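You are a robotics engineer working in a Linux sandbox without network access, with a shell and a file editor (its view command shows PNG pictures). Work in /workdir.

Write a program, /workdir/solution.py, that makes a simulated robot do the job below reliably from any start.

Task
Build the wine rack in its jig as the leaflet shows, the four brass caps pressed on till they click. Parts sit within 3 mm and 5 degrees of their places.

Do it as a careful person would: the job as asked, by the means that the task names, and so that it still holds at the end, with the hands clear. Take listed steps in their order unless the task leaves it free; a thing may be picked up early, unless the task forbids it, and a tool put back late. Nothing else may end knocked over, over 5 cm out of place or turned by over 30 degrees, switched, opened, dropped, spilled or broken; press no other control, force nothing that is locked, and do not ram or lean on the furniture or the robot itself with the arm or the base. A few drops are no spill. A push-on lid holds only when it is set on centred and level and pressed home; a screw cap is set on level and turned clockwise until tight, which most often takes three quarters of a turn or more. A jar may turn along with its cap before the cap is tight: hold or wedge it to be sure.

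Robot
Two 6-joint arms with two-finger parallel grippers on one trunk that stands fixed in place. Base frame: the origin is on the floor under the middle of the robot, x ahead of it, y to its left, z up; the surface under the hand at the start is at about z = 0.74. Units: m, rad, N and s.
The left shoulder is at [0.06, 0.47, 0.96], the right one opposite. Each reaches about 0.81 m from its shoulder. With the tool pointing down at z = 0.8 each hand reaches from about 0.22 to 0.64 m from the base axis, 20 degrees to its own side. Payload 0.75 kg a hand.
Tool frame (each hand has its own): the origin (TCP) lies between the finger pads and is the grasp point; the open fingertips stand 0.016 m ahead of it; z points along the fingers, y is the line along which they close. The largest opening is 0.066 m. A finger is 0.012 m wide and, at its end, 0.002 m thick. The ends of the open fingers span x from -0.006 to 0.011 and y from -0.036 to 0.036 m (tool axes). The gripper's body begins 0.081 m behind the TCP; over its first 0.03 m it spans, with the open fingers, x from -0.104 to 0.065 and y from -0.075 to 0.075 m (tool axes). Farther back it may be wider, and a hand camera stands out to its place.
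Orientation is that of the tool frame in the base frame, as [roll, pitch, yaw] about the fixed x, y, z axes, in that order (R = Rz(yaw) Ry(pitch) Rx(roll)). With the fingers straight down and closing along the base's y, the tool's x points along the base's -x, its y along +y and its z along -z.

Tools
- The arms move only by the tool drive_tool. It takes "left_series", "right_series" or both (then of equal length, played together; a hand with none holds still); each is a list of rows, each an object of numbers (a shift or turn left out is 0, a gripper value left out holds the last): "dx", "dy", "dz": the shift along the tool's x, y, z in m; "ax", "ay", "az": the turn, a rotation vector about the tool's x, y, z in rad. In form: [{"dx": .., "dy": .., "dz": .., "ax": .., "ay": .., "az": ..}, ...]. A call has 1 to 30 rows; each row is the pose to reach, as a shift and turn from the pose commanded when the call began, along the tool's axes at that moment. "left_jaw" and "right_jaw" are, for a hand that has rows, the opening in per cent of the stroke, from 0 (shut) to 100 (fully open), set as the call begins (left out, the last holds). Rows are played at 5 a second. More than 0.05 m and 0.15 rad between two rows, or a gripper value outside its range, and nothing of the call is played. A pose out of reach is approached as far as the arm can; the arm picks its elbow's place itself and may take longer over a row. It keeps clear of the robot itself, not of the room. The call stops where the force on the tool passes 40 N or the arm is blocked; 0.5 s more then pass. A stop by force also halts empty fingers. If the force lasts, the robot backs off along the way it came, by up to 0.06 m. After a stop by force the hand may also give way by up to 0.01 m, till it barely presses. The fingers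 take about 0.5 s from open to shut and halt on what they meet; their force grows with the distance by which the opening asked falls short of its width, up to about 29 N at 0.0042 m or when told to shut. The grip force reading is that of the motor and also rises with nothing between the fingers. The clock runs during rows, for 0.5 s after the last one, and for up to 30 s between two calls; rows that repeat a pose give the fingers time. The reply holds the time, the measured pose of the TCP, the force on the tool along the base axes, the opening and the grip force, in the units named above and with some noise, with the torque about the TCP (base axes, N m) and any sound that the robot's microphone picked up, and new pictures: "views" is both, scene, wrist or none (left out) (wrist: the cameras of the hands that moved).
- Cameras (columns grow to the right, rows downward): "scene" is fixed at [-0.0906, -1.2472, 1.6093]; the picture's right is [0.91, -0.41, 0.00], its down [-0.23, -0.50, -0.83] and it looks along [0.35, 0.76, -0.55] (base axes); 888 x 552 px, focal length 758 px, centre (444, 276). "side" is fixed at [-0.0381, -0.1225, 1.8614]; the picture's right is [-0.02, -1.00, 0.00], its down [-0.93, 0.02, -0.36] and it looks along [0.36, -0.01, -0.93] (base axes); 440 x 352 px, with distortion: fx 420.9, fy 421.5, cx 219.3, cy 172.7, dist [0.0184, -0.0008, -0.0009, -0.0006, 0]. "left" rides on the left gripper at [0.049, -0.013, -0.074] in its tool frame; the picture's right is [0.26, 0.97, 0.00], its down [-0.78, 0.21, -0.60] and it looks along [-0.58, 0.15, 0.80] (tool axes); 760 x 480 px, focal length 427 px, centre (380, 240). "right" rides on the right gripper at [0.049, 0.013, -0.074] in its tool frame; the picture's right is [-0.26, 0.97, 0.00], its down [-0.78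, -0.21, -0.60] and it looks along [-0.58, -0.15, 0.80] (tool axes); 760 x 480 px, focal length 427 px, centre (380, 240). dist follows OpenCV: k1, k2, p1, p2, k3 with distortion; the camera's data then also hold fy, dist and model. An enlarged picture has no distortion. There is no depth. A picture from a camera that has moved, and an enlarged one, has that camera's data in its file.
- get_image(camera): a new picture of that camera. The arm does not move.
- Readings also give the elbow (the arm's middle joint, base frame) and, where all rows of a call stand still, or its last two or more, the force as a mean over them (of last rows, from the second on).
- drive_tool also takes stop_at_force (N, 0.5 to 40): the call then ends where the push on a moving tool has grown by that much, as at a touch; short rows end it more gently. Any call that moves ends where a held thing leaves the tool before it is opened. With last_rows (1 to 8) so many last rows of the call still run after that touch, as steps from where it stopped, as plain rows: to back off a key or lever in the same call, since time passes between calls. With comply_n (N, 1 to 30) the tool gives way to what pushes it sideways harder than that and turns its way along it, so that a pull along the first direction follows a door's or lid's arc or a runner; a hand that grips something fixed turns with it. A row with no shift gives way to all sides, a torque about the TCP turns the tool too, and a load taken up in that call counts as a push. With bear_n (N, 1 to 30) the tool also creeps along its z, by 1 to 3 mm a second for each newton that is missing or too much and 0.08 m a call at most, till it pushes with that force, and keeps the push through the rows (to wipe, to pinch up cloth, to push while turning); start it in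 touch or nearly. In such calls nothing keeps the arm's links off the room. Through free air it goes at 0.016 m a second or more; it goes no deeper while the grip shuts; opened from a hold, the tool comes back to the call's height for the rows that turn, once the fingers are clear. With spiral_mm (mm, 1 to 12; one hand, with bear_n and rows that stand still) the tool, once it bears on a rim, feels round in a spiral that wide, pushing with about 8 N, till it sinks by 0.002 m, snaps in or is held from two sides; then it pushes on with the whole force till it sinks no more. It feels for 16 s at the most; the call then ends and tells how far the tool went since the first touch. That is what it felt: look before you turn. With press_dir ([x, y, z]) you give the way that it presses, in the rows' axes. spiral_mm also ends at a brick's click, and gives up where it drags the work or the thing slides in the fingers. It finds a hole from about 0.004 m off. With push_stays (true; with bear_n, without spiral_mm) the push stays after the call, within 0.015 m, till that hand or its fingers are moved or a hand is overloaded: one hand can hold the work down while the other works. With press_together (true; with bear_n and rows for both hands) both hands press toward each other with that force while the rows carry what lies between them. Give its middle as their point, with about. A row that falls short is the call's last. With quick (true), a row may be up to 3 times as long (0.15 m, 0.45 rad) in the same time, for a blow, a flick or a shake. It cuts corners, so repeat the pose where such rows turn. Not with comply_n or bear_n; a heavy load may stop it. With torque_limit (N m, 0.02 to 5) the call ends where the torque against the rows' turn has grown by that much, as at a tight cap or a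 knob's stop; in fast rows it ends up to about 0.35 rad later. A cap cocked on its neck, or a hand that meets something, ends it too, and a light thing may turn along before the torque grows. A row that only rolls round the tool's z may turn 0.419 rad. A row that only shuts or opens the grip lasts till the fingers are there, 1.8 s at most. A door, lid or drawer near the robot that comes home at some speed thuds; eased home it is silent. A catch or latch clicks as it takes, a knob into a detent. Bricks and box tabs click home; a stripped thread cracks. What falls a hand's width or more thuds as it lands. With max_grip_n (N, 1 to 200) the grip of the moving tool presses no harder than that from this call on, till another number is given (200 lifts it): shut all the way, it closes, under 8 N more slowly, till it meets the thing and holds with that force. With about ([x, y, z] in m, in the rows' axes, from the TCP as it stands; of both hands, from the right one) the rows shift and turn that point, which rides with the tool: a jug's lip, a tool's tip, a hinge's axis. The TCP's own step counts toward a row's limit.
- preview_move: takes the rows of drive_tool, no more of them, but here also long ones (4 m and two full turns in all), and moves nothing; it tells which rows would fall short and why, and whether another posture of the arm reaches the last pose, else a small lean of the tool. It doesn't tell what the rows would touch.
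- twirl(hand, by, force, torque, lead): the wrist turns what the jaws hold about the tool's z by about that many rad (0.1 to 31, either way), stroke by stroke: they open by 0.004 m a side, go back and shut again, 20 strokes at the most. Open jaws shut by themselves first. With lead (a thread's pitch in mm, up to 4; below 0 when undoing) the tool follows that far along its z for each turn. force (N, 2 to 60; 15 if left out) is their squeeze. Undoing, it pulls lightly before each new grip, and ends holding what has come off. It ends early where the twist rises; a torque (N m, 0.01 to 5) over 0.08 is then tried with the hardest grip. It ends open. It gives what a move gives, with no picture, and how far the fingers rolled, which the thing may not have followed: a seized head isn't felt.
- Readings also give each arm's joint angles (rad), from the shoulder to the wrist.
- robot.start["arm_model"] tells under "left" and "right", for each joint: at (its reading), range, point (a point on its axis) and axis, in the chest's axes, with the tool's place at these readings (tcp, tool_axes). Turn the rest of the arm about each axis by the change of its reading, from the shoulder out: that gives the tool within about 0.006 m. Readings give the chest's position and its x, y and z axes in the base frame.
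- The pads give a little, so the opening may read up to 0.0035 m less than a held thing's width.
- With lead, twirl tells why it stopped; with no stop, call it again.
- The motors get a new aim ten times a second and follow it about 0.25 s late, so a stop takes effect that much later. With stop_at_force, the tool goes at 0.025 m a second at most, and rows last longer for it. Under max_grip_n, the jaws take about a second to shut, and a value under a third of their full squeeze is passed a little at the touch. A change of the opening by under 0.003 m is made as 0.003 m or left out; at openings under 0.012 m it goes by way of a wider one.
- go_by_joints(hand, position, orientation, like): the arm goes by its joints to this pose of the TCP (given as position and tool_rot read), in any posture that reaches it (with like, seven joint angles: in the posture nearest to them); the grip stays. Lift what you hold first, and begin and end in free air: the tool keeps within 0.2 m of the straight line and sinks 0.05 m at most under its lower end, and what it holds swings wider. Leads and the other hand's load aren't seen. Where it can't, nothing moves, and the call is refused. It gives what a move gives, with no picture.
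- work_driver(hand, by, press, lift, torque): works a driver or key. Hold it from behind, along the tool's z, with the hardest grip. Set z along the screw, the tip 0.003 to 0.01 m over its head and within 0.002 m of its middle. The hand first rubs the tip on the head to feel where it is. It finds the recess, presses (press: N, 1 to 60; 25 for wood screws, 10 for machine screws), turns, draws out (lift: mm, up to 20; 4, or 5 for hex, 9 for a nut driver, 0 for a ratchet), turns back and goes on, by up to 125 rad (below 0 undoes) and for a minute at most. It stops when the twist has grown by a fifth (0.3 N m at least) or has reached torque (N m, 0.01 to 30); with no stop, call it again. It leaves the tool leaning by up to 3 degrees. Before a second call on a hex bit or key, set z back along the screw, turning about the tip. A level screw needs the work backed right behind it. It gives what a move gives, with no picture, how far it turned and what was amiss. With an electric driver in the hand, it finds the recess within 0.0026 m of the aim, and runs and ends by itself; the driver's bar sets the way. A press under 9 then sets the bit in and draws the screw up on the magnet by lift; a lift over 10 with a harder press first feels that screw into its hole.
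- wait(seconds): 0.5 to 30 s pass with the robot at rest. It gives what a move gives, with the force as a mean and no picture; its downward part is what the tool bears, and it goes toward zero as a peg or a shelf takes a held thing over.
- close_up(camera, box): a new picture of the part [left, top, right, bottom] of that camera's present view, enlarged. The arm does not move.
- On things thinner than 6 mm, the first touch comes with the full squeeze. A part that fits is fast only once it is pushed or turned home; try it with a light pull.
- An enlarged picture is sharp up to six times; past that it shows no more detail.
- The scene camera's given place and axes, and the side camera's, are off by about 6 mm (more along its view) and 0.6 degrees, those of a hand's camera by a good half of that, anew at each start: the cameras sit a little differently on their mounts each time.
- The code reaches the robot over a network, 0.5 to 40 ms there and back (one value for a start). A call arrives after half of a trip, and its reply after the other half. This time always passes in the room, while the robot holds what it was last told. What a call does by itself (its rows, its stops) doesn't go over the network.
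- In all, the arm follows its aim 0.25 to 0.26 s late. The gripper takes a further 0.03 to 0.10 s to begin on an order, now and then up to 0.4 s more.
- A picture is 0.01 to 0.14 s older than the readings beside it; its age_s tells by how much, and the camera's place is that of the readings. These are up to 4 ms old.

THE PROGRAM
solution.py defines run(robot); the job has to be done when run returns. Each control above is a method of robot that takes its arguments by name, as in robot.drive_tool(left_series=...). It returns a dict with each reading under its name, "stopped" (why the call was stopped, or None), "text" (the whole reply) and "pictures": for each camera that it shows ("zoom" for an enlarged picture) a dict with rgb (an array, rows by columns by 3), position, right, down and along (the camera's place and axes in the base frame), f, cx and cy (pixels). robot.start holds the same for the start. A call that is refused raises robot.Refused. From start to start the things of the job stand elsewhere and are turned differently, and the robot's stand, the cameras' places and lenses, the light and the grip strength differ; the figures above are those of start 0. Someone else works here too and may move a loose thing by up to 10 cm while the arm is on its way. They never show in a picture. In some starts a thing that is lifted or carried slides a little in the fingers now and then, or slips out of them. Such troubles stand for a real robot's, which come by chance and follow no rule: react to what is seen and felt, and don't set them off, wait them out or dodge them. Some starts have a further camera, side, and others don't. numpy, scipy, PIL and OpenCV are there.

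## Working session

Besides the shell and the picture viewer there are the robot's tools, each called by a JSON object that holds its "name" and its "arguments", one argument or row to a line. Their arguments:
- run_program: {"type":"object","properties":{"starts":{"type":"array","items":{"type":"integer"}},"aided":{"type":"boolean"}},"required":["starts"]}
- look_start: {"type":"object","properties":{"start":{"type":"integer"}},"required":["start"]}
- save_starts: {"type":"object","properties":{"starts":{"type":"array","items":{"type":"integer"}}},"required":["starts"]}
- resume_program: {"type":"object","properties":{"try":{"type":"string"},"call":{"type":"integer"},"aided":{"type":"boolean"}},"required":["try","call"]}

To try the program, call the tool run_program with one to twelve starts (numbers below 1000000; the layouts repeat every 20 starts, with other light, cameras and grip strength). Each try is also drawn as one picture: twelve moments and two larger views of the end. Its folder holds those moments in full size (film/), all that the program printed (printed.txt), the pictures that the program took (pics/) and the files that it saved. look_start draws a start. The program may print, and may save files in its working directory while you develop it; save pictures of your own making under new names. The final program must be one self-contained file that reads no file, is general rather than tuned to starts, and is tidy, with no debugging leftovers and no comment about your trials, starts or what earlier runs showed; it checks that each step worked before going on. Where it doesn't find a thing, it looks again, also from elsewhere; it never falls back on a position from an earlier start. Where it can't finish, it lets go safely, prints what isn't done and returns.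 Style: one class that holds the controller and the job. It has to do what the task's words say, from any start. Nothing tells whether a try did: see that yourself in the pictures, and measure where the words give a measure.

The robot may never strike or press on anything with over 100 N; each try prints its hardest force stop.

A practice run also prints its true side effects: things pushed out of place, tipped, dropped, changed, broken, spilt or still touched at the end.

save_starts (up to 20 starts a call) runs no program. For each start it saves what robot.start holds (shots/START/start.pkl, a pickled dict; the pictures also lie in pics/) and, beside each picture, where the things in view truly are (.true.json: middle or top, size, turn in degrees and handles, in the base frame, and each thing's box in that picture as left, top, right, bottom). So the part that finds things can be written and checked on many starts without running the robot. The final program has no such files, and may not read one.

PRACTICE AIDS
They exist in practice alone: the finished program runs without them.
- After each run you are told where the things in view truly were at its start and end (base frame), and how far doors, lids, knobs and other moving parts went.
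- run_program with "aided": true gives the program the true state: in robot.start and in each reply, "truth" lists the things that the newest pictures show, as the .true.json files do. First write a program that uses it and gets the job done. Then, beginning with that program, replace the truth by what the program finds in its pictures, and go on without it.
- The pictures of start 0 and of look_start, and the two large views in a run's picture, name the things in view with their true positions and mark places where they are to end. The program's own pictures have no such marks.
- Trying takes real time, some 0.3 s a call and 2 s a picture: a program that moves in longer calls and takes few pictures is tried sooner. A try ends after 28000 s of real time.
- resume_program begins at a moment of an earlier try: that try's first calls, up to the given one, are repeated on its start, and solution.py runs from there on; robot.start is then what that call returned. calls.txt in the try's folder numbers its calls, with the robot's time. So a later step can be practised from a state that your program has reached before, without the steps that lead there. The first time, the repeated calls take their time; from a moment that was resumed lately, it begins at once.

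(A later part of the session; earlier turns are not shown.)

```bash
cd /workdir; ls; ls dev dev/src; wc -l dev/src/*; cat dev/src/a_geometry.py dev/src/b_shapes.py
```

```text
dev
pics
runs
shots
solution.py
start0
dev:
__pycache__
a1.py
a10.py
a11.py
a12.py
a2.py
a3.py
a4.py
a5.py
a6.py
a7.out
a7.py
a8.py
a9.py
dims.py
ed.py
geo.py
kin.py
lg.py
loc0.pkl
loc20.pkl
loose0.pkl
loose1.pkl
loose10.pkl
loose2.pkl
loose3.pkl
loose4.pkl
loose5.pkl
loose6.pkl
loose7.pkl
loose8.pkl
loose9.pkl
m1.png
m2.png
m3.png
mk.sh
mont.py
mounts.pkl
o1
o2
p.out
plot.py
prep0.pkl
prep1.pkl
prep10.pkl
prep2.pkl
prep3.pkl
prep4.pkl
prep5.pkl
prep6.pkl
prep7.pkl
prep8.pkl
prep9.pkl
rack.py
s0.pkl
s1.pkl
src
sv.py
t1.py
t2.py
t3.py
t4.py
t5.py
t6.py
t7.py
t8.py
tr.py
u.py
use.sh
v1.py
v2.py
w_id.py
w_survey.py

dev/src:
a_geometry.py
b_shapes.py
c_vision.py
d_arms.py
d_job.py
e_control.py
f_survey.py
g_plan.py
z_end.py
   93 dev/src/a_geometry.py
  195 dev/src/b_shapes.py
  302 dev/src/c_vision.py
   66 dev/src/d_arms.py
   64 dev/src/d_job.py
  327 dev/src/e_control.py
  107 dev/src/f_survey.py
  127 dev/src/g_plan.py
    3 dev/src/z_end.py
 1284 total
"""Builds the wine rack in its jig.

Every part has a solid model. Pictures are matched against the edges of these models, which gives the
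poses of the parts and of the hands, and so teaches the program how far each arm is from where it reads.
One hand carries a part while the other hand's camera watches it go into its seat.

Poses are 4 x 4 matrices. The world's origin is the middle of the top of the jig's board, x away from
the robot and z up.
"""
from dataclasses import make_dataclass
from types import SimpleNamespace as Record

import cv2
import numpy as np
from scipy.linalg import block_diag
from scipy.optimize import linear_sum_assignment
from scipy.spatial import ConvexHull
from scipy.spatial.transform import Rotation

MM, DEG = 1e-3, np.pi / 180


# ---------------------------------------------------------------- poses

# A pose within its parent, with the covariance of a small step from it and, for a body, its shape.
Frame = make_dataclass('Frame', ['pose', ('cov', object, None), ('shape', object, None),
                                 ('parent', object, None), ('kind', str, '')], eq=False)


def unit(v):
    v = np.asarray(v, float)
    return v / np.maximum(np.linalg.norm(v, axis=-1, keepdims=True), 1e-12)


def shift(x=0., y=0., z=0.):
    T = np.eye(4)
    T[:3, 3] = x, y, z
    return T


def turn(axis, angle):
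    """The pose, or poses, turned about one of the three axes."""
    T = np.tile(np.eye(4), np.shape(angle) + (1, 1))
    i, j = (axis + 1) % 3, (axis + 2) % 3
    T[..., i, i] = T[..., j, j] = np.cos(angle)
    T[..., j, i], T[..., i, j] = np.sin(angle), -np.sin(angle)
    return T


def pose_of(position, R):
    T = shift(*position)
    T[:3, :3] = R
    return T


def inverse(T):
    return np.linalg.inv(T)


def carry(T, points):
    """Points given in the frame T, or in each of several such frames, in the frame above."""
    points = np.asarray(points, float)
    place = T[..., :3, 3] if points.ndim == 1 else T[..., None, :3, 3]
    return points @ np.swapaxes(T[..., :3, :3], -1, -2) + place


def step_pose(step):
    return pose_of(step[:3], Rotation.from_rotvec(step[3:]).as_matrix())


def pose_step(T):
    return np.r_[T[:3, 3], Rotation.from_matrix(T[:3, :3]).as_rotvec()]


def spread(mm, degrees):
    """Covariance of a pose from the deviations of its shifts and turns."""
    return np.diag(np.r_[np.ones(3) * mm * MM, np.ones(3) * degrees * DEG] ** 2)


def lying(T, mm, degrees):
    """Covariance of a pose that is free on the table's plane only."""
    axes = np.kron(np.eye(2), T[:3, :3])
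    return axes.T @ spread((mm, mm, .1), (.05, .05, degrees)) @ axes


def world(frame):
    return frame.pose if frame.parent is None else world(frame.parent) @ frame.pose


def chain(frame):
    return [] if frame is None else [frame] + chain(frame.parent)


# ---------------------------------------------------------------- solid models (sizes in mm)

TABLE, PLY, OAK, DARK, STOP, BRASS, ROBOT, BEECH, CARD = range(9)
PITCH, BAR_LENGTH, BAR_WIDTH, BAR_HEIGHT, NOTCH = 104, 252, 19.8, 18, 20.8
POST_RADIUS, POST_LENGTH, TENON_RADIUS, LOWER_TENON, UPPER_TENON = 9.95, 105, 4, 17, 26
CAP_RADIUS, CAP_HEIGHT = 11, 14
BOARD, HOLDER, HOLDER_HOLES = (270, 280, 8), (36, 200, 22), (-75, -25, 25, 75)
TABLE_Z = -BOARD[2] * MM


def box(lo, hi):
    return np.array([[x, y, z] for x in (lo[0], hi[0]) for y in (lo[1], hi[1]) for z in (lo[2], hi[2])], float)


def skin(corners, gap):
    """Points about gap apart over the faces of a six-sided block whose corners are ordered as by box."""
    corners = np.reshape(corners, (2, 2, 2, 3))
    lengths = [np.linalg.norm(np.diff(corners, axis=k), axis=-1).max() for k in range(3)]
    shares = [np.linspace(0, 1, int(length / gap) + 2) for length in lengths]
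    points = np.einsum('ai,bj,ck,ijkn->abcn', *[np.c_[1 - s, s] for s in shares], corners)
    outside = np.ones(points.shape[:3], bool)
    outside[1:-1, 1:-1, 1:-1] = False
    return points[outside]


def oblong(x, y, hx, hy, z):
    return np.array([[x - hx, y - hy, z], [x + hx, y - hy, z], [x + hx, y + hy, z], [x - hx, y + hy, z]], float)


def ring(radius, z, x=0, y=0, n=24):
    angle = np.arange(n) * 2 * np.pi / n
    return np.c_[x + radius * np.cos(angle), y + radius * np.sin(angle), np.full(n, z)]


def planes_of(points):
    planes = ConvexHull(points).equations
    return planes[np.unique(planes.round(6), axis=0, return_index=True)[1]]


def block_edges(loops):
    """Edges of a convex block given as loops from the bottom up; each is two ends and its faces' normals."""
    stack = [(loops[0] + loops[0].mean(0)) / 2, *loops, (loops[-1] + loops[-1].mean(0)) / 2]
    edges = []
    for below, loop, above in zip(stack, stack[1:], stack[2:]):
        onward = np.roll(loop, -1, 0)
        lower, upper = unit(np.cross(onward - loop, loop - below)), unit(np.cross(onward - loop, above - loop))
        edges.append(np.stack([loop, onward, lower, upper], 1))
        if len(loop) == 4 and above is not stack[-1]:
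            edges.append(np.stack([loop, above, upper, np.roll(upper, 1, 0)], 1))
    return edges


def hole_edges(radius, z, x, y, up):
    rim = ring(radius, z, x, y)
    onward = np.roll(rim, -1, 0)
    return np.stack([rim, onward, np.tile([0., 0, up], (len(rim), 1)), unit([x, y, z] - (rim + onward) / 2)], 1)


def make_shape(pieces, edges=(), cones=(), marks=((0, 0, 0),), notches=()):
    """A shape in metres from convex pieces (material, corners), sharp edges and round walls (r, z, r, z).

    Its marks are the points at which it meets other parts.
    """
    pieces = [(material, corners * MM) for material, corners in pieces]
    edges = np.concatenate([np.zeros((0, 4, 3)), *edges]) * [[MM], [MM], [1], [1]]
    run = edges[:, 1] - edges[:, 0]
    count = np.maximum(np.round(np.linalg.norm(run, axis=1) / MM), 1).astype(int)
    edge = np.repeat(np.arange(len(edges)), count)
    share = (np.arange(len(edge)) - (np.cumsum(count) - count)[edge] + .5) / count[edge]
    corners = np.concatenate([corners for _, corners in pieces])
    lo, hi = corners.min(0), corners.max(0)
    return Record(pieces=[(material, planes_of(corners)) for material, corners in pieces], material=pieces[0][0],
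                  boxes=[(corners.min(0), corners.max(0)) for _, corners in pieces],
                  lo=lo, hi=hi, bounds=planes_of(box(lo, hi)), edges=edges, edge=edge,
                  points=edges[edge, 0] + share[:, None] * run[edge], along=unit(run[edge]),
                  filling=skin(box(lo + (hi - lo) / 8, hi - (hi - lo) / 8), min(hi - lo) / 3 + 2 * MM),
                  cones=np.array(cones) * MM, marks=np.array(marks) * MM, notches=notches)


def blocks_shape(*blocks):
    return make_shape([(ROBOT, box(lo, hi)) for lo, hi in blocks])


def jig_shape():
    loops = [oblong(0, 0, BOARD[0] / 2, BOARD[1] / 2, z) for z in (-BOARD[2], 0)]
    pieces, edges = [(PLY, np.concatenate(loops))], block_edges(loops)
    for sx, sy in ((1, 1), (1, -1), (-1, 1), (-1, -1)):
        edges.append(hole_edges(3.5, 0, sx * 52, sy * 52, 1))
        for x, y, hx, hy in ((PITCH - 15.25, 76, 4.7, 10), (PITCH + 15.25, 76, 4.7, 10), (PITCH, 133, 12, 6.4)):
            loops = [oblong(sx * x, sy * y, hx - cut, hy - cut, z) for cut, z in ((0, 0), (0, 4), (2, 6))]
            pieces.append((STOP, np.concatenate(loops)))
            edges += block_edges(loops)
    return make_shape(pieces, edges)


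def holder_shape():
    loops = [oblong(0, 0, HOLDER[0] / 2, HOLDER[1] / 2, z) for z in (-HOLDER[2], 0)]
    return make_shape([(PLY, np.concatenate(loops))], block_edges(loops))


def bar_shape(material, notches, holes):
    """A bar along x about its middle; notches are 1 for up and -1 for down."""
    end, side, top, half, bevel = BAR_LENGTH / 2, BAR_WIDTH / 2, BAR_HEIGHT / 2, NOTCH / 2, 1
    places = (-PITCH, 0, PITCH)
    profile = []
    for up in (-1, 1):
        wall = ((half + bevel, top), (half, top - bevel), (half, 0))
        cuts = [(x + s * u, up * z) for x, notch in zip(places, notches) if notch == up
                for s in (-1, 1) for u, z in wall[::-s]]
        profile += [(-end, up * top), *cuts, (end, up * top)][::-up]
    near, far = [np.array([[x, y, z] for x, z in profile], float) for y in (-side, side)]
    run = unit(np.roll(near, -1, 0) - near)
    face = np.c_[run[:, 2], run[:, 1], -run[:, 0]]
    edges = [np.stack([p, np.roll(p, -1, 0), face, np.tile([0., y, 0], (len(p), 1))], 1)
             for p, y in ((near, -1), (far, 1))]
    edges.append(np.stack([near, far, face, np.roll(face, 1, 0)], 1))
    if holes:
        edges += [hole_edges(4.55, 0 if notches[0] == up else up * top, x, 0, up)
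                  for x in (-PITCH, PITCH) for up in (-1, 1)]
    limits = [-end, *[x + s * half for x in places for s in (-1, 1)], end]
    pieces = [(material, box((a, -side, -top), (b, side, top))) for a, b in zip(limits[::2], limits[1::2])]
    pieces += [(material, box((x - half, -side, -notch * top), (x + half, side, 0)))
               for x, notch in zip(places, notches)]
    return make_shape(pieces, edges, marks=[(x, 0, 0) for x in places], notches=notches)


def turned_shape(sections, marks):
    pieces, edges, cones = [], [], []
    for material, profile in sections:
        pieces.append((material, np.concatenate([ring(r, z, n=16) for r, z in profile])))
        edges += block_edges([ring(r, z) for r, z in profile])
        cones += [a + b for a, b in zip(profile, profile[1:])]
    return make_shape(pieces, edges, cones, marks)


def post_shape():
    """A post along z about its lower shoulder."""
    r, low, high = TENON_RADIUS, -LOWER_TENON, POST_LENGTH + UPPER_TENON
    return turned_shape([(OAK, [(POST_RADIUS, 0), (POST_RADIUS, POST_LENGTH)]),
                         (BEECH, [(r - 1.2, low), (r, low + 1.2), (r, 0)]),
                         (BEECH, [(r, POST_LENGTH), (r, high - 1.2), (r - 1.2, high)])],
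                        [(0, 0, -10), (0, 0, high - 10)])


def cap_shape():
    """A cap along z about the middle of its open end."""
    profile = [(CAP_RADIUS, 0), (CAP_RADIUS, CAP_HEIGHT - 3), (CAP_RADIUS - 1.7, CAP_HEIGHT)]
    return turned_shape([(BRASS, profile)], [(0, 0, 0)])


def finger_shape(side):
    """A finger in the tool's axes, its pad on the plane y = 0."""
    loops = [oblong(x, side * thick / 2, half, thick / 2, z)
             for x, half, thick, z in ((6.3, 15.1, 17.9, -34), (4.75, 5.05, 1.3, 16))]
    knuckle = [[x, side * y, z] for y in (0, 26)
               for x, z in ((21, -36), (29, -47), (31.5, -55), (29, -62), (20, -70), (-22, -70), (-22, -60), (-9, -36))]
    return make_shape([(ROBOT, np.concatenate(loops)), (ROBOT, np.array(knuckle))], block_edges(loops)[1:])


SHAPES = dict(jig=jig_shape(), holder=holder_shape(), post=post_shape(), cap=cap_shape(),
              rail=bar_shape(OAK, (1, 1, 1), True), cross=bar_shape(OAK, (-1, 1, -1), True),
              middle=bar_shape(DARK, (-1, 1, -1), False), key=bar_shape(DARK, (-1, -1, -1), False))
BARS = ('rail', 'cross', 'middle', 'key')
PALM = (((-27, -75, -110), (27, 75, -79)), ((-30, -30, -200), (30, 30, -110)),
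        ((-106, -24, -138), (-30, 24, -78)), ((27, -26, -98), (65, 26, -66)))


def body(kind, pose, cov=None, parent=None):
    return Frame(pose, cov, SHAPES[kind], parent, kind)


def box_distance(points, lo, hi):
    x, y, z = [np.abs(points[..., k] - (lo[k] + hi[k]) / 2) - (hi[k] - lo[k]) / 2 for k in range(3)]
    outside = np.sqrt(np.maximum(x, 0) ** 2 + np.maximum(y, 0) ** 2 + np.maximum(z, 0) ** 2)
    return outside + np.minimum(np.maximum(np.maximum(x, y), z), 0)


def clearance(points, radii, obstacles, enough=.02):
    """For each set of balls, the least distance from them to the obstacles, up to enough."""
    least = np.full(len(points), enough)
    for first in range(0, len(radii), 64):
        group, reach = points[:, first:first + 64], radii[first:first + 64]
        middle = group.mean(1)
        size = (np.linalg.norm(group - middle[:, None], axis=2) + reach).max(1)
        for obstacle in obstacles:
            back, shape = inverse(world(obstacle)), obstacle.shape
            near = np.flatnonzero((box_distance(carry(back, middle), shape.lo, shape.hi) < size + least) & (least > -.01))
            if len(near):
                local = carry(back, group[near])
                i, j = np.nonzero(box_distance(local, shape.lo, shape.hi) < reach + least[near, None])
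                distance = np.min([box_distance(local[i, j], *limits) for limits in shape.boxes], 0) - reach[j]
                np.minimum.at(least, near[i], distance)
    return least
```

```bash
cd /workdir; cat dev/src/c_vision.py dev/src/d_arms.py
```

```text
# ---------------------------------------------------------------- matching models to pictures

# Each material's tone against the table's: mean, deviation and correlations of brightness, red and blue.
COLOURS = {TABLE: ((-.09, 0, .01), (.25, .032, .047), (0, 0, -.35)),
           PLY: ((.46, .32, -.22), (.18, .027, .05), (-.35, .25, -.65)),
           OAK: ((0, .4, -.1), (.32, .04, .07), (-.08, .6, -.45)),
           DARK: ((-.64, .3, .09), (.32, .06, .09), (0, .7, -.13)),
           STOP: ((-.11, .76, -.33), (.28, .08, .14), (-.4, .6, -.7)),
           BRASS: ((-.2, .33, -.63), (.42, .07, .17), (.2, .6, -.1)),
           ROBOT: ((-.66, .14, .22), (.35, .06, .09), (-.4, .35, -.7)),
           BEECH: ((.55, .33, -.13), (.25, .04, .06), (-.4, .3, -.6)),
           CARD: ((.6, .15, .2), (.3, .05, .08), (0, 0, -.4))}
TONE_LO, TONE_HI, TONE_STEPS = np.array([-1.8, -.4, -1.3]), np.array([1.6, 1.2, .7]), 64


def colour_table():
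    grid = np.stack(np.meshgrid(*np.linspace(TONE_LO, TONE_HI, TONE_STEPS).T, indexing='ij'), -1)
    likelihoods = []
    for mean, deviation, (a, b, c) in COLOURS.values():
        cov = np.outer(deviation, deviation) * [[1, a, b], [a, 1, c], [b, c, 1]]
        distance = ((grid - mean) @ np.linalg.inv(cov) * (grid - mean)).sum(-1)
        likelihoods.append((1 + distance / 6) ** -4.5 / np.sqrt(np.linalg.det(cov)))
    likelihoods = np.stack(likelihoods, -1)
    return (likelihoods / (likelihoods.sum(-1, keepdims=True) + 2)).astype(np.float32)


COLOUR_TABLE = colour_table()


def tone(rgb):
    c = np.log(rgb + 8)
    return np.stack([c.mean(-1), c[..., 0] - c[..., 1], c[..., 2] - c[..., 1]], -1)


def materials(rgb, tint):
    """The probability of each material for each colour."""
    k = np.round((tone(rgb) - tint - TONE_LO) / (TONE_HI - TONE_LO) * (TONE_STEPS - 1))
    k = np.clip(k, 0, TONE_STEPS - 1).astype(int)
    return COLOUR_TABLE[k[..., 0], k[..., 1], k[..., 2]]


def table_tone(rgb):
    """The tone of the green table, which tells a camera's brightness and colour cast."""
    tones = tone(cv2.resize(rgb, None, fx=.2, fy=.2, interpolation=cv2.INTER_AREA)).reshape(-1, 3)
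    tones = tones[tones[:, 0] > min(3.7, np.median(tones[:, 0]))]
    green = -tones[:, 1] - .4 * tones[:, 2]
    tint = np.median(tones[green > np.percentile(green, 96)], 0)
    for _ in range(4):
        tint = np.median(tones[np.linalg.norm((tones - tint) / [.6, .07, .12], axis=1) < 1], 0)
    return tint


def camera_pose(picture):
    axes = np.array([picture[name] for name in ('right', 'down', 'along')]).T
    return pose_of(picture['position'], Rotation.from_matrix(axes).as_matrix())


def project(view, points):
    """Pixels and depths of points in the world."""
    p = carry(inverse(world(view.camera)), points)
    return p[..., :2] / np.maximum(p[..., 2:], 1e-4) * view.f + view.centre, p[..., 2]


def enter(planes, origin, directions):
    """How far along each ray it enters a convex solid."""
    rate = planes[:, :3] @ directions.T
    with np.errstate(divide='ignore', invalid='ignore'):
        t = -(planes[:, :3] @ origin + planes[:, 3])[:, None] / rate
    first, last = np.where(rate < 0, t, -np.inf).max(0), np.where(rate >= 0, t, np.inf).min(0)
    return np.where((first < last) & (first > 0), first, np.inf)


def cast(view, pixels, scenery):
    """Depth, material and index in the scenery of what each pixel should show."""
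    C = world(view.camera)
    directions = np.c_[(pixels - view.centre) / view.f, np.ones(len(pixels))] @ C[:3, :3].T
    depth, material, owner = np.full(len(pixels), np.inf), np.full(len(pixels), TABLE), np.full(len(pixels), -1)
    for k, thing in enumerate(scenery + view.blinds):
        back, shape = inverse(world(thing)), thing.shape
        origin, local = carry(back, C[:3, 3]), directions @ back[:3, :3].T
        within = box_distance(origin, shape.lo, shape.hi) <= 0
        near = np.flatnonzero(within | (enter(shape.bounds, origin, local) < depth))
        for stuff, planes in shape.pieces if len(near) else ():
            t = enter(planes, origin, local[near])
            hit = t < depth[near]
            depth[near[hit]], material[near[hit]], owner[near[hit]] = t[hit], stuff, k
    return depth, material, owner


def outline(view, thing, gap):
    """Points about gap pixels apart on the edges that face the camera: place, pixel, depth and direction."""
    shape, T = thing.shape, world(thing)
    eye = carry(inverse(T), world(view.camera)[:3, 3])
    facing = (unit(eye - shape.edges[:, :1]) * shape.edges[:, 2:]).sum(-1).max(1)[shape.edge] > .02
    points, along = shape.points[facing], shape.along[facing]
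    for r0, z0, r1, z1 in shape.cones:
        cosine = (r0 + (r1 - r0) / (z1 - z0) * (eye[2] - z0)) / np.hypot(*eye[:2])
        for side in (-1, 1) if abs(cosine) < 1 else ():
            angle = np.arctan2(eye[1], eye[0]) + side * np.arccos(cosine)
            low, high = [np.array([r * np.cos(angle), r * np.sin(angle), z]) for r, z in ((r0, z0), (r1, z1))]
            line = np.linspace(low, high, int((z1 - z0) / MM) + 2)[1:-1]
            points, along = np.r_[points, line], np.r_[along, np.tile(unit(high - low), (len(line), 1))]
    pixel, depth = project(view, carry(T, points))
    run = project(view, carry(T, points + along * MM))[0] - pixel
    use = np.flatnonzero((depth > .02) & (pixel > 3).all(1) & (pixel < view.size - 4).all(1))
    use = use[np.diff(np.cumsum(np.linalg.norm(run[use], axis=1)) // gap, prepend=-1) > 0]
    return points[use], pixel[use], depth[use], unit(run[use])


def samples(view, things, scenery, gap=7):
    """The things' edge points that should show, with their normal in the picture and the materials beside them."""
    found = [outline(view, thing, gap) for thing in things]
    point, pixel, depth, run = [np.concatenate(column) for column in zip(*found)]
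    thing = np.repeat(np.arange(len(things)), [len(row[0]) for row in found])
    normal = np.c_[-run[:, 1], run[:, 0]]
    hit, material, owner = [a.reshape(3, -1) for a in
                            cast(view, np.r_[pixel, pixel - 2 * normal, pixel + 2 * normal], scenery)]
    own = owner[1:] == np.array([(scenery + view.blinds).index(each) for each in things])[thing]
    use = (hit[0] > depth - 1.1 * MM) & (own | (hit[1:] > depth - 3 * MM - 12 * depth / view.f)).all(0)
    return Record(point=point[use], pixel=pixel[use], normal=normal[use], thing=thing[use],
                  sides=material[1:, use].T)


def jacobian(view, seen, things, free):
    """How each sample's pixel moves with steps of the free frames: samples x 2 x parameters."""
    C, riding = world(view.camera), chain(view.camera)
    J = np.zeros((len(seen.point), 2, 6 * len(free)))
    for k in np.unique(seen.thing):
        use, carrying = seen.thing == k, chain(things[k])
        places = carry(world(things[k]), seen.point[use])
        p = carry(inverse(C), places)
        lens = view.f / p[:, 2, None, None] * (C[:3, :2].T - (p[:, :2] / p[:, 2:])[:, :, None] * C[:3, 2])
        for i, frame in enumerate(free):
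            sign = (frame in carrying) - (frame in riding)
            if sign:
                T = world(frame)
                local = sign * lens @ T[:3, :3]
                J[use, :, 6 * i:6 * i + 6] = np.dstack([local, np.cross(carry(inverse(T), places)[:, None], local)])
    return J


def find_edges(view, seen, reach):
    """The three likeliest edges of the picture along each sample's normal: their offsets and scores."""
    at = seen.pixel[:, None] + np.arange(-reach - 3, reach + 4)[:, None] * seen.normal[:, None]
    run = seen.normal[:, None, ::-1] * [1, -1]
    profile = np.mean([cv2.remap(view.rgb, (at + k * run).astype(np.float32), None, cv2.INTER_LINEAR,
                                 borderMode=cv2.BORDER_REPLICATE) for k in range(-2, 3)], 0)
    tones, rows, n = tone(profile), np.arange(len(profile)), 2 * reach + 1
    strength = np.linalg.norm((tones[:, 3:-1] - tones[:, 1:-3]) * [1, 2, 1], axis=2)
    peak = (strength[:, 1:-1] >= strength[:, :-2]) & (strength[:, 1:-1] > strength[:, 2:])
    chance = materials((profile[:, 1:] + profile[:, :-1]) / 2, view.tint)
    a, b = chance[rows, :, seen.sides[:, 0]], chance[rows, :, seen.sides[:, 1]]
    suits = np.where(seen.sides[:, :1] == seen.sides[:, 1:], .5 * np.minimum(a[:, :n], a[:, 5:]),
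                     .9 * np.clip(a[:, :n] - a[:, 5:] + b[:, 5:] - b[:, :n], 0, 1))
    score = peak * (.1 + suits) * np.clip((strength[:, 1:-1] - .03) / .15, 0, 1)
    best, rows = np.argsort(-score, 1)[:, :3], rows[:, None]
    slope = ((profile[:, 3:-1] - profile[:, 1:-3]) ** 2).sum(2)
    before, on, after = [slope[rows, best + k] for k in range(3)]
    return best - reach + 1.3 * (after - before) / (before + on + after + 1e-6), score[rows, best]


def search(view, things, scenery, free, rng, count=1500):
    """Moves the free frames to where the things' outlines best part the picture's materials."""
    seen = samples(view, things, scenery, 9)
    use = rng.permutation(np.flatnonzero(seen.sides[:, 0] != seen.sides[:, 1]))[:350]
    if len(use) < 10:
        return
    root = np.linalg.cholesky(block_diag(*[frame.cov for frame in free]))
    J = (jacobian(view, seen, things, free)[use] @ root).reshape(-1, len(root)).astype(np.float32)
    metric = J.T @ J / len(use)
    steps = rng.normal(size=(count, len(root)))
    for scale in np.geomspace(max(np.sqrt(np.trace(metric)) / 4, 3), 2.5, 5):
        chance = np.pad(cv2.GaussianBlur(view.chance, (0, 0), scale / 3), ((1, 1), (1, 1), (0, 0)))
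        height, width, depth = chance.shape
        at = (seen.pixel[use] + (steps.astype(np.float32) @ J.T).reshape(len(steps), -1, 2)) / 2 + 1.25
        score = -.004 * (steps ** 2).sum(1)
        for side in (-1, 1):
            cell = np.clip(at + side * scale / 2 * seen.normal[use], 0, [width - 1, height - 1]).astype(int)
            k = (cell[..., 1] * width + cell[..., 0]) * depth
            score += side * (chance.take(k + seen.sides[use, 1]) - chance.take(k + seen.sides[use, 0])).mean(1) / 2
        order = np.argsort(-score)
        jitter = np.linalg.cholesky(np.linalg.inv(metric / (.45 * scale) ** 2 + 3 * np.eye(len(root))))
        parents = order[(rng.random(count // 2) ** 2 * count / 25).astype(int)]
        steps = np.r_[steps[order[:1]], steps[parents] + rng.normal(size=(count // 2, len(root))) @ jitter.T]
    for frame, step in zip(free, (root @ steps[0]).reshape(-1, 6)):
        frame.pose = frame.pose @ step_pose(step)


def fit(views, things, scenery, free, prior=None, reaches=(8, 4, 3)):
    """Moves the free frames till the things' edges lie on the pictures' edges.

    Gives the frames' covariances and, by view and thing, how many edge points should show and how many do.
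    """
    prior = [frame.pose for frame in free] if prior is None else prior
    known = information = block_diag(*[np.linalg.inv(frame.cov) for frame in free])
    due = found = np.zeros((len(views), len(things)))
    for reach in reaches:
        rows = []
        for k, view in enumerate(views):
            seen = samples(view, things, scenery)
            if len(seen.point):
                rows.append((np.einsum('ij,ijk->ik', seen.normal, jacobian(view, seen, things, free)),
                             *find_edges(view, seen, reach), seen.thing + k * len(things)))
        if not rows:
            break
        J, offset, score, tally = [np.concatenate(column) for column in zip(*rows)]
        moved = np.concatenate([pose_step(inverse(pose) @ frame.pose) for pose, frame in zip(prior, free)])
        step = np.zeros(len(moved))
        for width in np.geomspace(.7 * reach, max(.8, reach / 5), 8):
            weight = score * np.exp(-.5 * ((offset - (J @ step)[:, None]) / width) ** 2)
            weight /= weight.sum(1, keepdims=True) + .2
            variance = max(width, 1.3) ** 2
            information = (J.T * weight.sum(1) / variance) @ J + known
            step = np.linalg.solve(information, J.T @ (weight * offset).sum(1) / variance - known @ moved)
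        for frame, own in zip(free, step.reshape(-1, 6)):
            frame.pose = frame.pose @ step_pose(own)
        due, found = [np.bincount(tally, w, due.size).reshape(due.shape) for w in (None, weight.sum(1))]
    cov = np.linalg.inv(information)
    return Record(due=due, found=found, support=found.sum() / max(due.sum(), 1),
                  cov={frame: cov[6 * i:6 * i + 6, 6 * i:6 * i + 6] for i, frame in enumerate(free)})


def pixel_grid(view, gap):
    x, y = np.meshgrid(*[np.arange(n // gap) * gap + (gap - 1) / 2 for n in view.size])
    return np.c_[x.ravel(), y.ravel()], x.shape


def filled(views, thing, scenery):
    """How much of what should show the thing has its colour, from 0 to 1."""
    chances = [np.zeros(1)]
    for view in views:
        pixel, depth = project(view, carry(world(thing), thing.shape.filling))
        pixel = pixel[(depth > .02) & (pixel > 0).all(1) & (pixel < view.size - 2).all(1)]
        _, material, owner = cast(view, pixel, scenery)
        shows = owner == scenery.index(thing)
        column, row = (pixel[shows] / 2).astype(int).T
        chances.append(view.chance[row, column, material[shows]])
    return np.concatenate(chances).mean()


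def notches_agree(views, bar, scenery):
    """Whether a bar's upper face is unevenly lit where it should be notched and even elsewhere, from -1 to 1."""
    T, total = world(bar), 0
    up = np.round(T[2, :3])
    along, across = np.meshgrid(np.arange(-17, 18) * MM, np.array([-7, -6, 6, 7]) * MM)
    patch = along[..., None] * [1, 0, 0] + across[..., None] * np.cross(up, [1, 0, 0]) + up * bar.shape.hi
    for mark, notch in zip(bar.shape.marks, bar.shape.notches):
        votes = []
        for view in views:
            pixel, depth = project(view, carry(T, mark + patch))
            if (depth > .02).all() and (pixel > 0).all() and (pixel < view.size - 1).all():
                if (cast(view, pixel[:, ::4].reshape(-1, 2), scenery)[0] > depth[:, ::4].ravel() - 3 * MM).all():
                    light = tone(cv2.remap(view.rgb, pixel.astype(np.float32), None, cv2.INTER_LINEAR))[..., 0].mean(0)
                    light -= np.linspace(light[:3].mean(), light[-3:].mean(), len(light))
                    votes.append(np.clip(np.log(light.std() / .07 + 1e-6), -1, 1))
        total += (1 if up[2] * notch >= 0 else -1) * sum(votes) / (len(votes) + .3) / 3
    return total


MAP_CELL = 4 * MM
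MAP_GRID = np.stack(np.meshgrid(np.arange(-.4, .44, MAP_CELL), np.arange(-.7, .7, MAP_CELL), indexing='ij'), -1)


def table_map(views, scenery, z):
    """The materials as seen from above at height z, leaving out what the scenery explains or hides."""
    points = np.dstack([MAP_GRID, np.full(MAP_GRID.shape[:2], z)])
    total, weights = 0, 1e-6
    for view in views:
        pixels, size = pixel_grid(view, 4)
        free = (cast(view, pixels, scenery)[2] < 0).reshape(size).astype(np.float32)
        pixel, depth = project(view, points)
        at = (pixel + .5).astype(np.float32)
        sight = points - world(view.camera)[:3, 3]
        weight = cv2.remap(cv2.erode(free, None), at / 4 - .5, None, cv2.INTER_NEAREST) * (depth > .02)
        weight = (weight * sight[..., 2] ** 6 / (sight ** 2).sum(-1) ** 4).astype(np.float32)[..., None]
        total, weights = total + weight * cv2.remap(view.chance, at / 2 - .5, None, cv2.INTER_LINEAR), weights + weight
    return total / weights


def oblongs(inside, around, length, width, yaws, count):
    """The likeliest places in a map for an oblong of one material amid another: scores and poses, best first."""
    n = int(np.hypot(length, width) / 2 * MM / MAP_CELL) + 4
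    offsets = np.mgrid[-n:n + 1, -n:n + 1].transpose(1, 2, 0) * MAP_CELL / MM
    best, best_yaw, cores = np.zeros(inside.shape), np.zeros(inside.shape, int), []
    for k, yaw in enumerate(yaws):
        beyond = (np.abs(offsets @ turn(2, yaw)[:2, :2]) - [length / 2, width / 2]).max(-1)
        core, rim = beyond < -1, (beyond > 2) & (beyond < 11)
        within, without = [cv2.filter2D(chance, -1, np.float32(mask / mask.sum()), borderType=cv2.BORDER_CONSTANT)
                           for chance, mask in ((inside, core), (around, rim))]
        score = within * (.3 + .7 * without)
        best_yaw[score > best], best = k, np.maximum(best, score)
        cores.append(np.argwhere(core) - n)
    peaks = np.argwhere((best == cv2.dilate(best, np.ones((5, 5)))) & (best > .1))
    found, taken = [], np.zeros(inside.shape, bool)
    for i, j in peaks[np.argsort(-best[tuple(peaks.T)])][:20 * count]:
        cells = tuple(np.clip(cores[best_yaw[i, j]] + [i, j], 0, np.array(inside.shape) - 1).T)
        if taken[cells].mean() < .15:
            taken[cells] = True
            found.append((best[i, j], shift(*MAP_GRID[i, j]) @ turn(2, yaws[best_yaw[i, j]])))
    return found[:count]


# ---------------------------------------------------------------- arm kinematics

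UPPER_ARM, FOREARM, HAND = np.array([.05955, 0, .3]), .3, .2
JOINT_AXES = (2, 1, 1, 0, 1, 0)
REACH = .6
JOINT_LO, JOINT_HI = np.array([-2.9, -1.3, .3, -2.2, .2, -2.9]), np.array([2.9, 1.19, 2.75, 2.2, 2.05, 2.9])
# How far a joint's command must lie from where it is to go, going down and going up, to beat friction and weight.
FRICTION = np.array([[-3, -39, -15, 0, -4, -4], [3, -4, 2, 4, 6, 3]]) * 1e-3
# Deviations of what an arm's readings leave out: the joints' zeros, its stand, its tool, and a passing rest.
ARM_ERRORS = np.r_[np.array([1, 1, 1, 2, 2.5, 2.5]) * DEG, np.array([30, 30, 8]) * MM, np.array([.4, .4, 2]) * DEG,
                   [2 * MM] * 3, [1 * DEG] * 3, [.35 * MM] * 3, [.1 * DEG] * 3]


def links(q):
    """The frames of the six joints and of the tool in the shoulder's frame, for one posture or several."""
    q = np.asarray(q)
    offsets = (shift(), shift(), shift(*UPPER_ARM) @ turn(1, -np.pi / 2), shift(FOREARM), shift(), shift())
    frames = [shift()]
    for k, (offset, axis) in enumerate(zip(offsets, JOINT_AXES)):
        frames.append(frames[-1] @ offset @ turn(axis, q[..., k]))
    return frames[1:] + [frames[-1] @ shift(HAND) @ turn(1, np.pi / 2)]


def posture(T, reach=REACH):
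    """Joint angles for tool poses in the shoulder's frame, and by how much the wrist falls short of them."""
    wrist = T[..., :3, 3] - HAND * T[..., :3, 2]
    wanted, height = np.hypot(wrist[..., 0], wrist[..., 1]), np.clip(wrist[..., 2], -.5, .5)
    out = np.clip(wanted, .05, np.sqrt(reach ** 2 - height ** 2))
    span, upper, lean = np.hypot(out, height), np.linalg.norm(UPPER_ARM), np.arctan2(out, height)
    waist = np.arctan2(wrist[..., 1], wrist[..., 0])
    shoulder = (lean - np.arccos((upper ** 2 + span ** 2 - FOREARM ** 2) / (2 * upper * span))
                - np.arctan2(UPPER_ARM[0], UPPER_ARM[2]))
    elbow = lean + np.arccos((FOREARM ** 2 + span ** 2 - upper ** 2) / (2 * FOREARM * span)) - shoulder
    M = turn(1, np.pi / 2 - shoulder - elbow) @ turn(2, -waist) @ T @ turn(1, -np.pi / 2)
    q = np.stack([waist, shoulder, elbow, np.arctan2(M[..., 1, 0], -M[..., 2, 0]),
                  np.arccos(np.clip(M[..., 0, 0], -1, 1)), np.arctan2(M[..., 0, 1], M[..., 0, 2])], -1)
    return q, np.abs(wanted - out)


def error_jacobian(q):
    """How a step of the tool, in its own axes, follows from the arm's errors (see ARM_ERRORS)."""
    *joints, tool = links(q)
    axes = np.array([T[:3, axis] for T, axis in zip(joints, JOINT_AXES)])
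    levers = tool[:3, 3] - np.array([T[:3, 3] for T in joints])
    J = np.block([[np.cross(axes, levers).T, np.eye(3), np.cross(np.eye(3), tool[:3, 3]).T],
                  [axes.T, np.zeros((3, 3)), np.eye(3)]])
    return np.c_[np.kron(np.eye(2), tool[:3, :3].T) @ J, np.eye(6), np.eye(6)]


def strain(q):
    """A cost that grows near the joints' limits, a straight elbow and a straight wrist; infinite beyond them."""
    room = np.minimum(q - JOINT_LO, JOINT_HI - q)
    cost = (np.maximum(1 - room / [.3, .3, .7, 1.2, .4, .4], 0) ** 2).sum(-1)
    return np.where((room < 0).any(-1), np.inf, cost)


def hand_balls(width):
    """Balls that cover the hand at an opening, in the tool's axes: centres and radii."""
    tip = np.array([[x, y, z] for s in (0, 1) for t in (0, 1)
                    for x, y, z in (((-8.8, 21.4)[s], 17.9 * t, -34), ((-.8, 10.5)[s], 2.6 * t, 13))])
    finger = np.r_[skin(tip, 8), skin(box((-18, 0, -66), (30, 24, -42)), 16)] * MM + [0, width / 2, 0]
    palm = np.concatenate([skin(box(np.add(lo, 6), np.subtract(hi, 6)), 20) for lo, hi in PALM]) * MM
    finger_radii = np.interp(finger[:, 2], [-.04, 0], [3 * MM, 0])
    return np.r_[finger, finger * [1, -1, 1], palm], np.r_[finger_radii, finger_radii, np.full(len(palm), 12 * MM)]
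```

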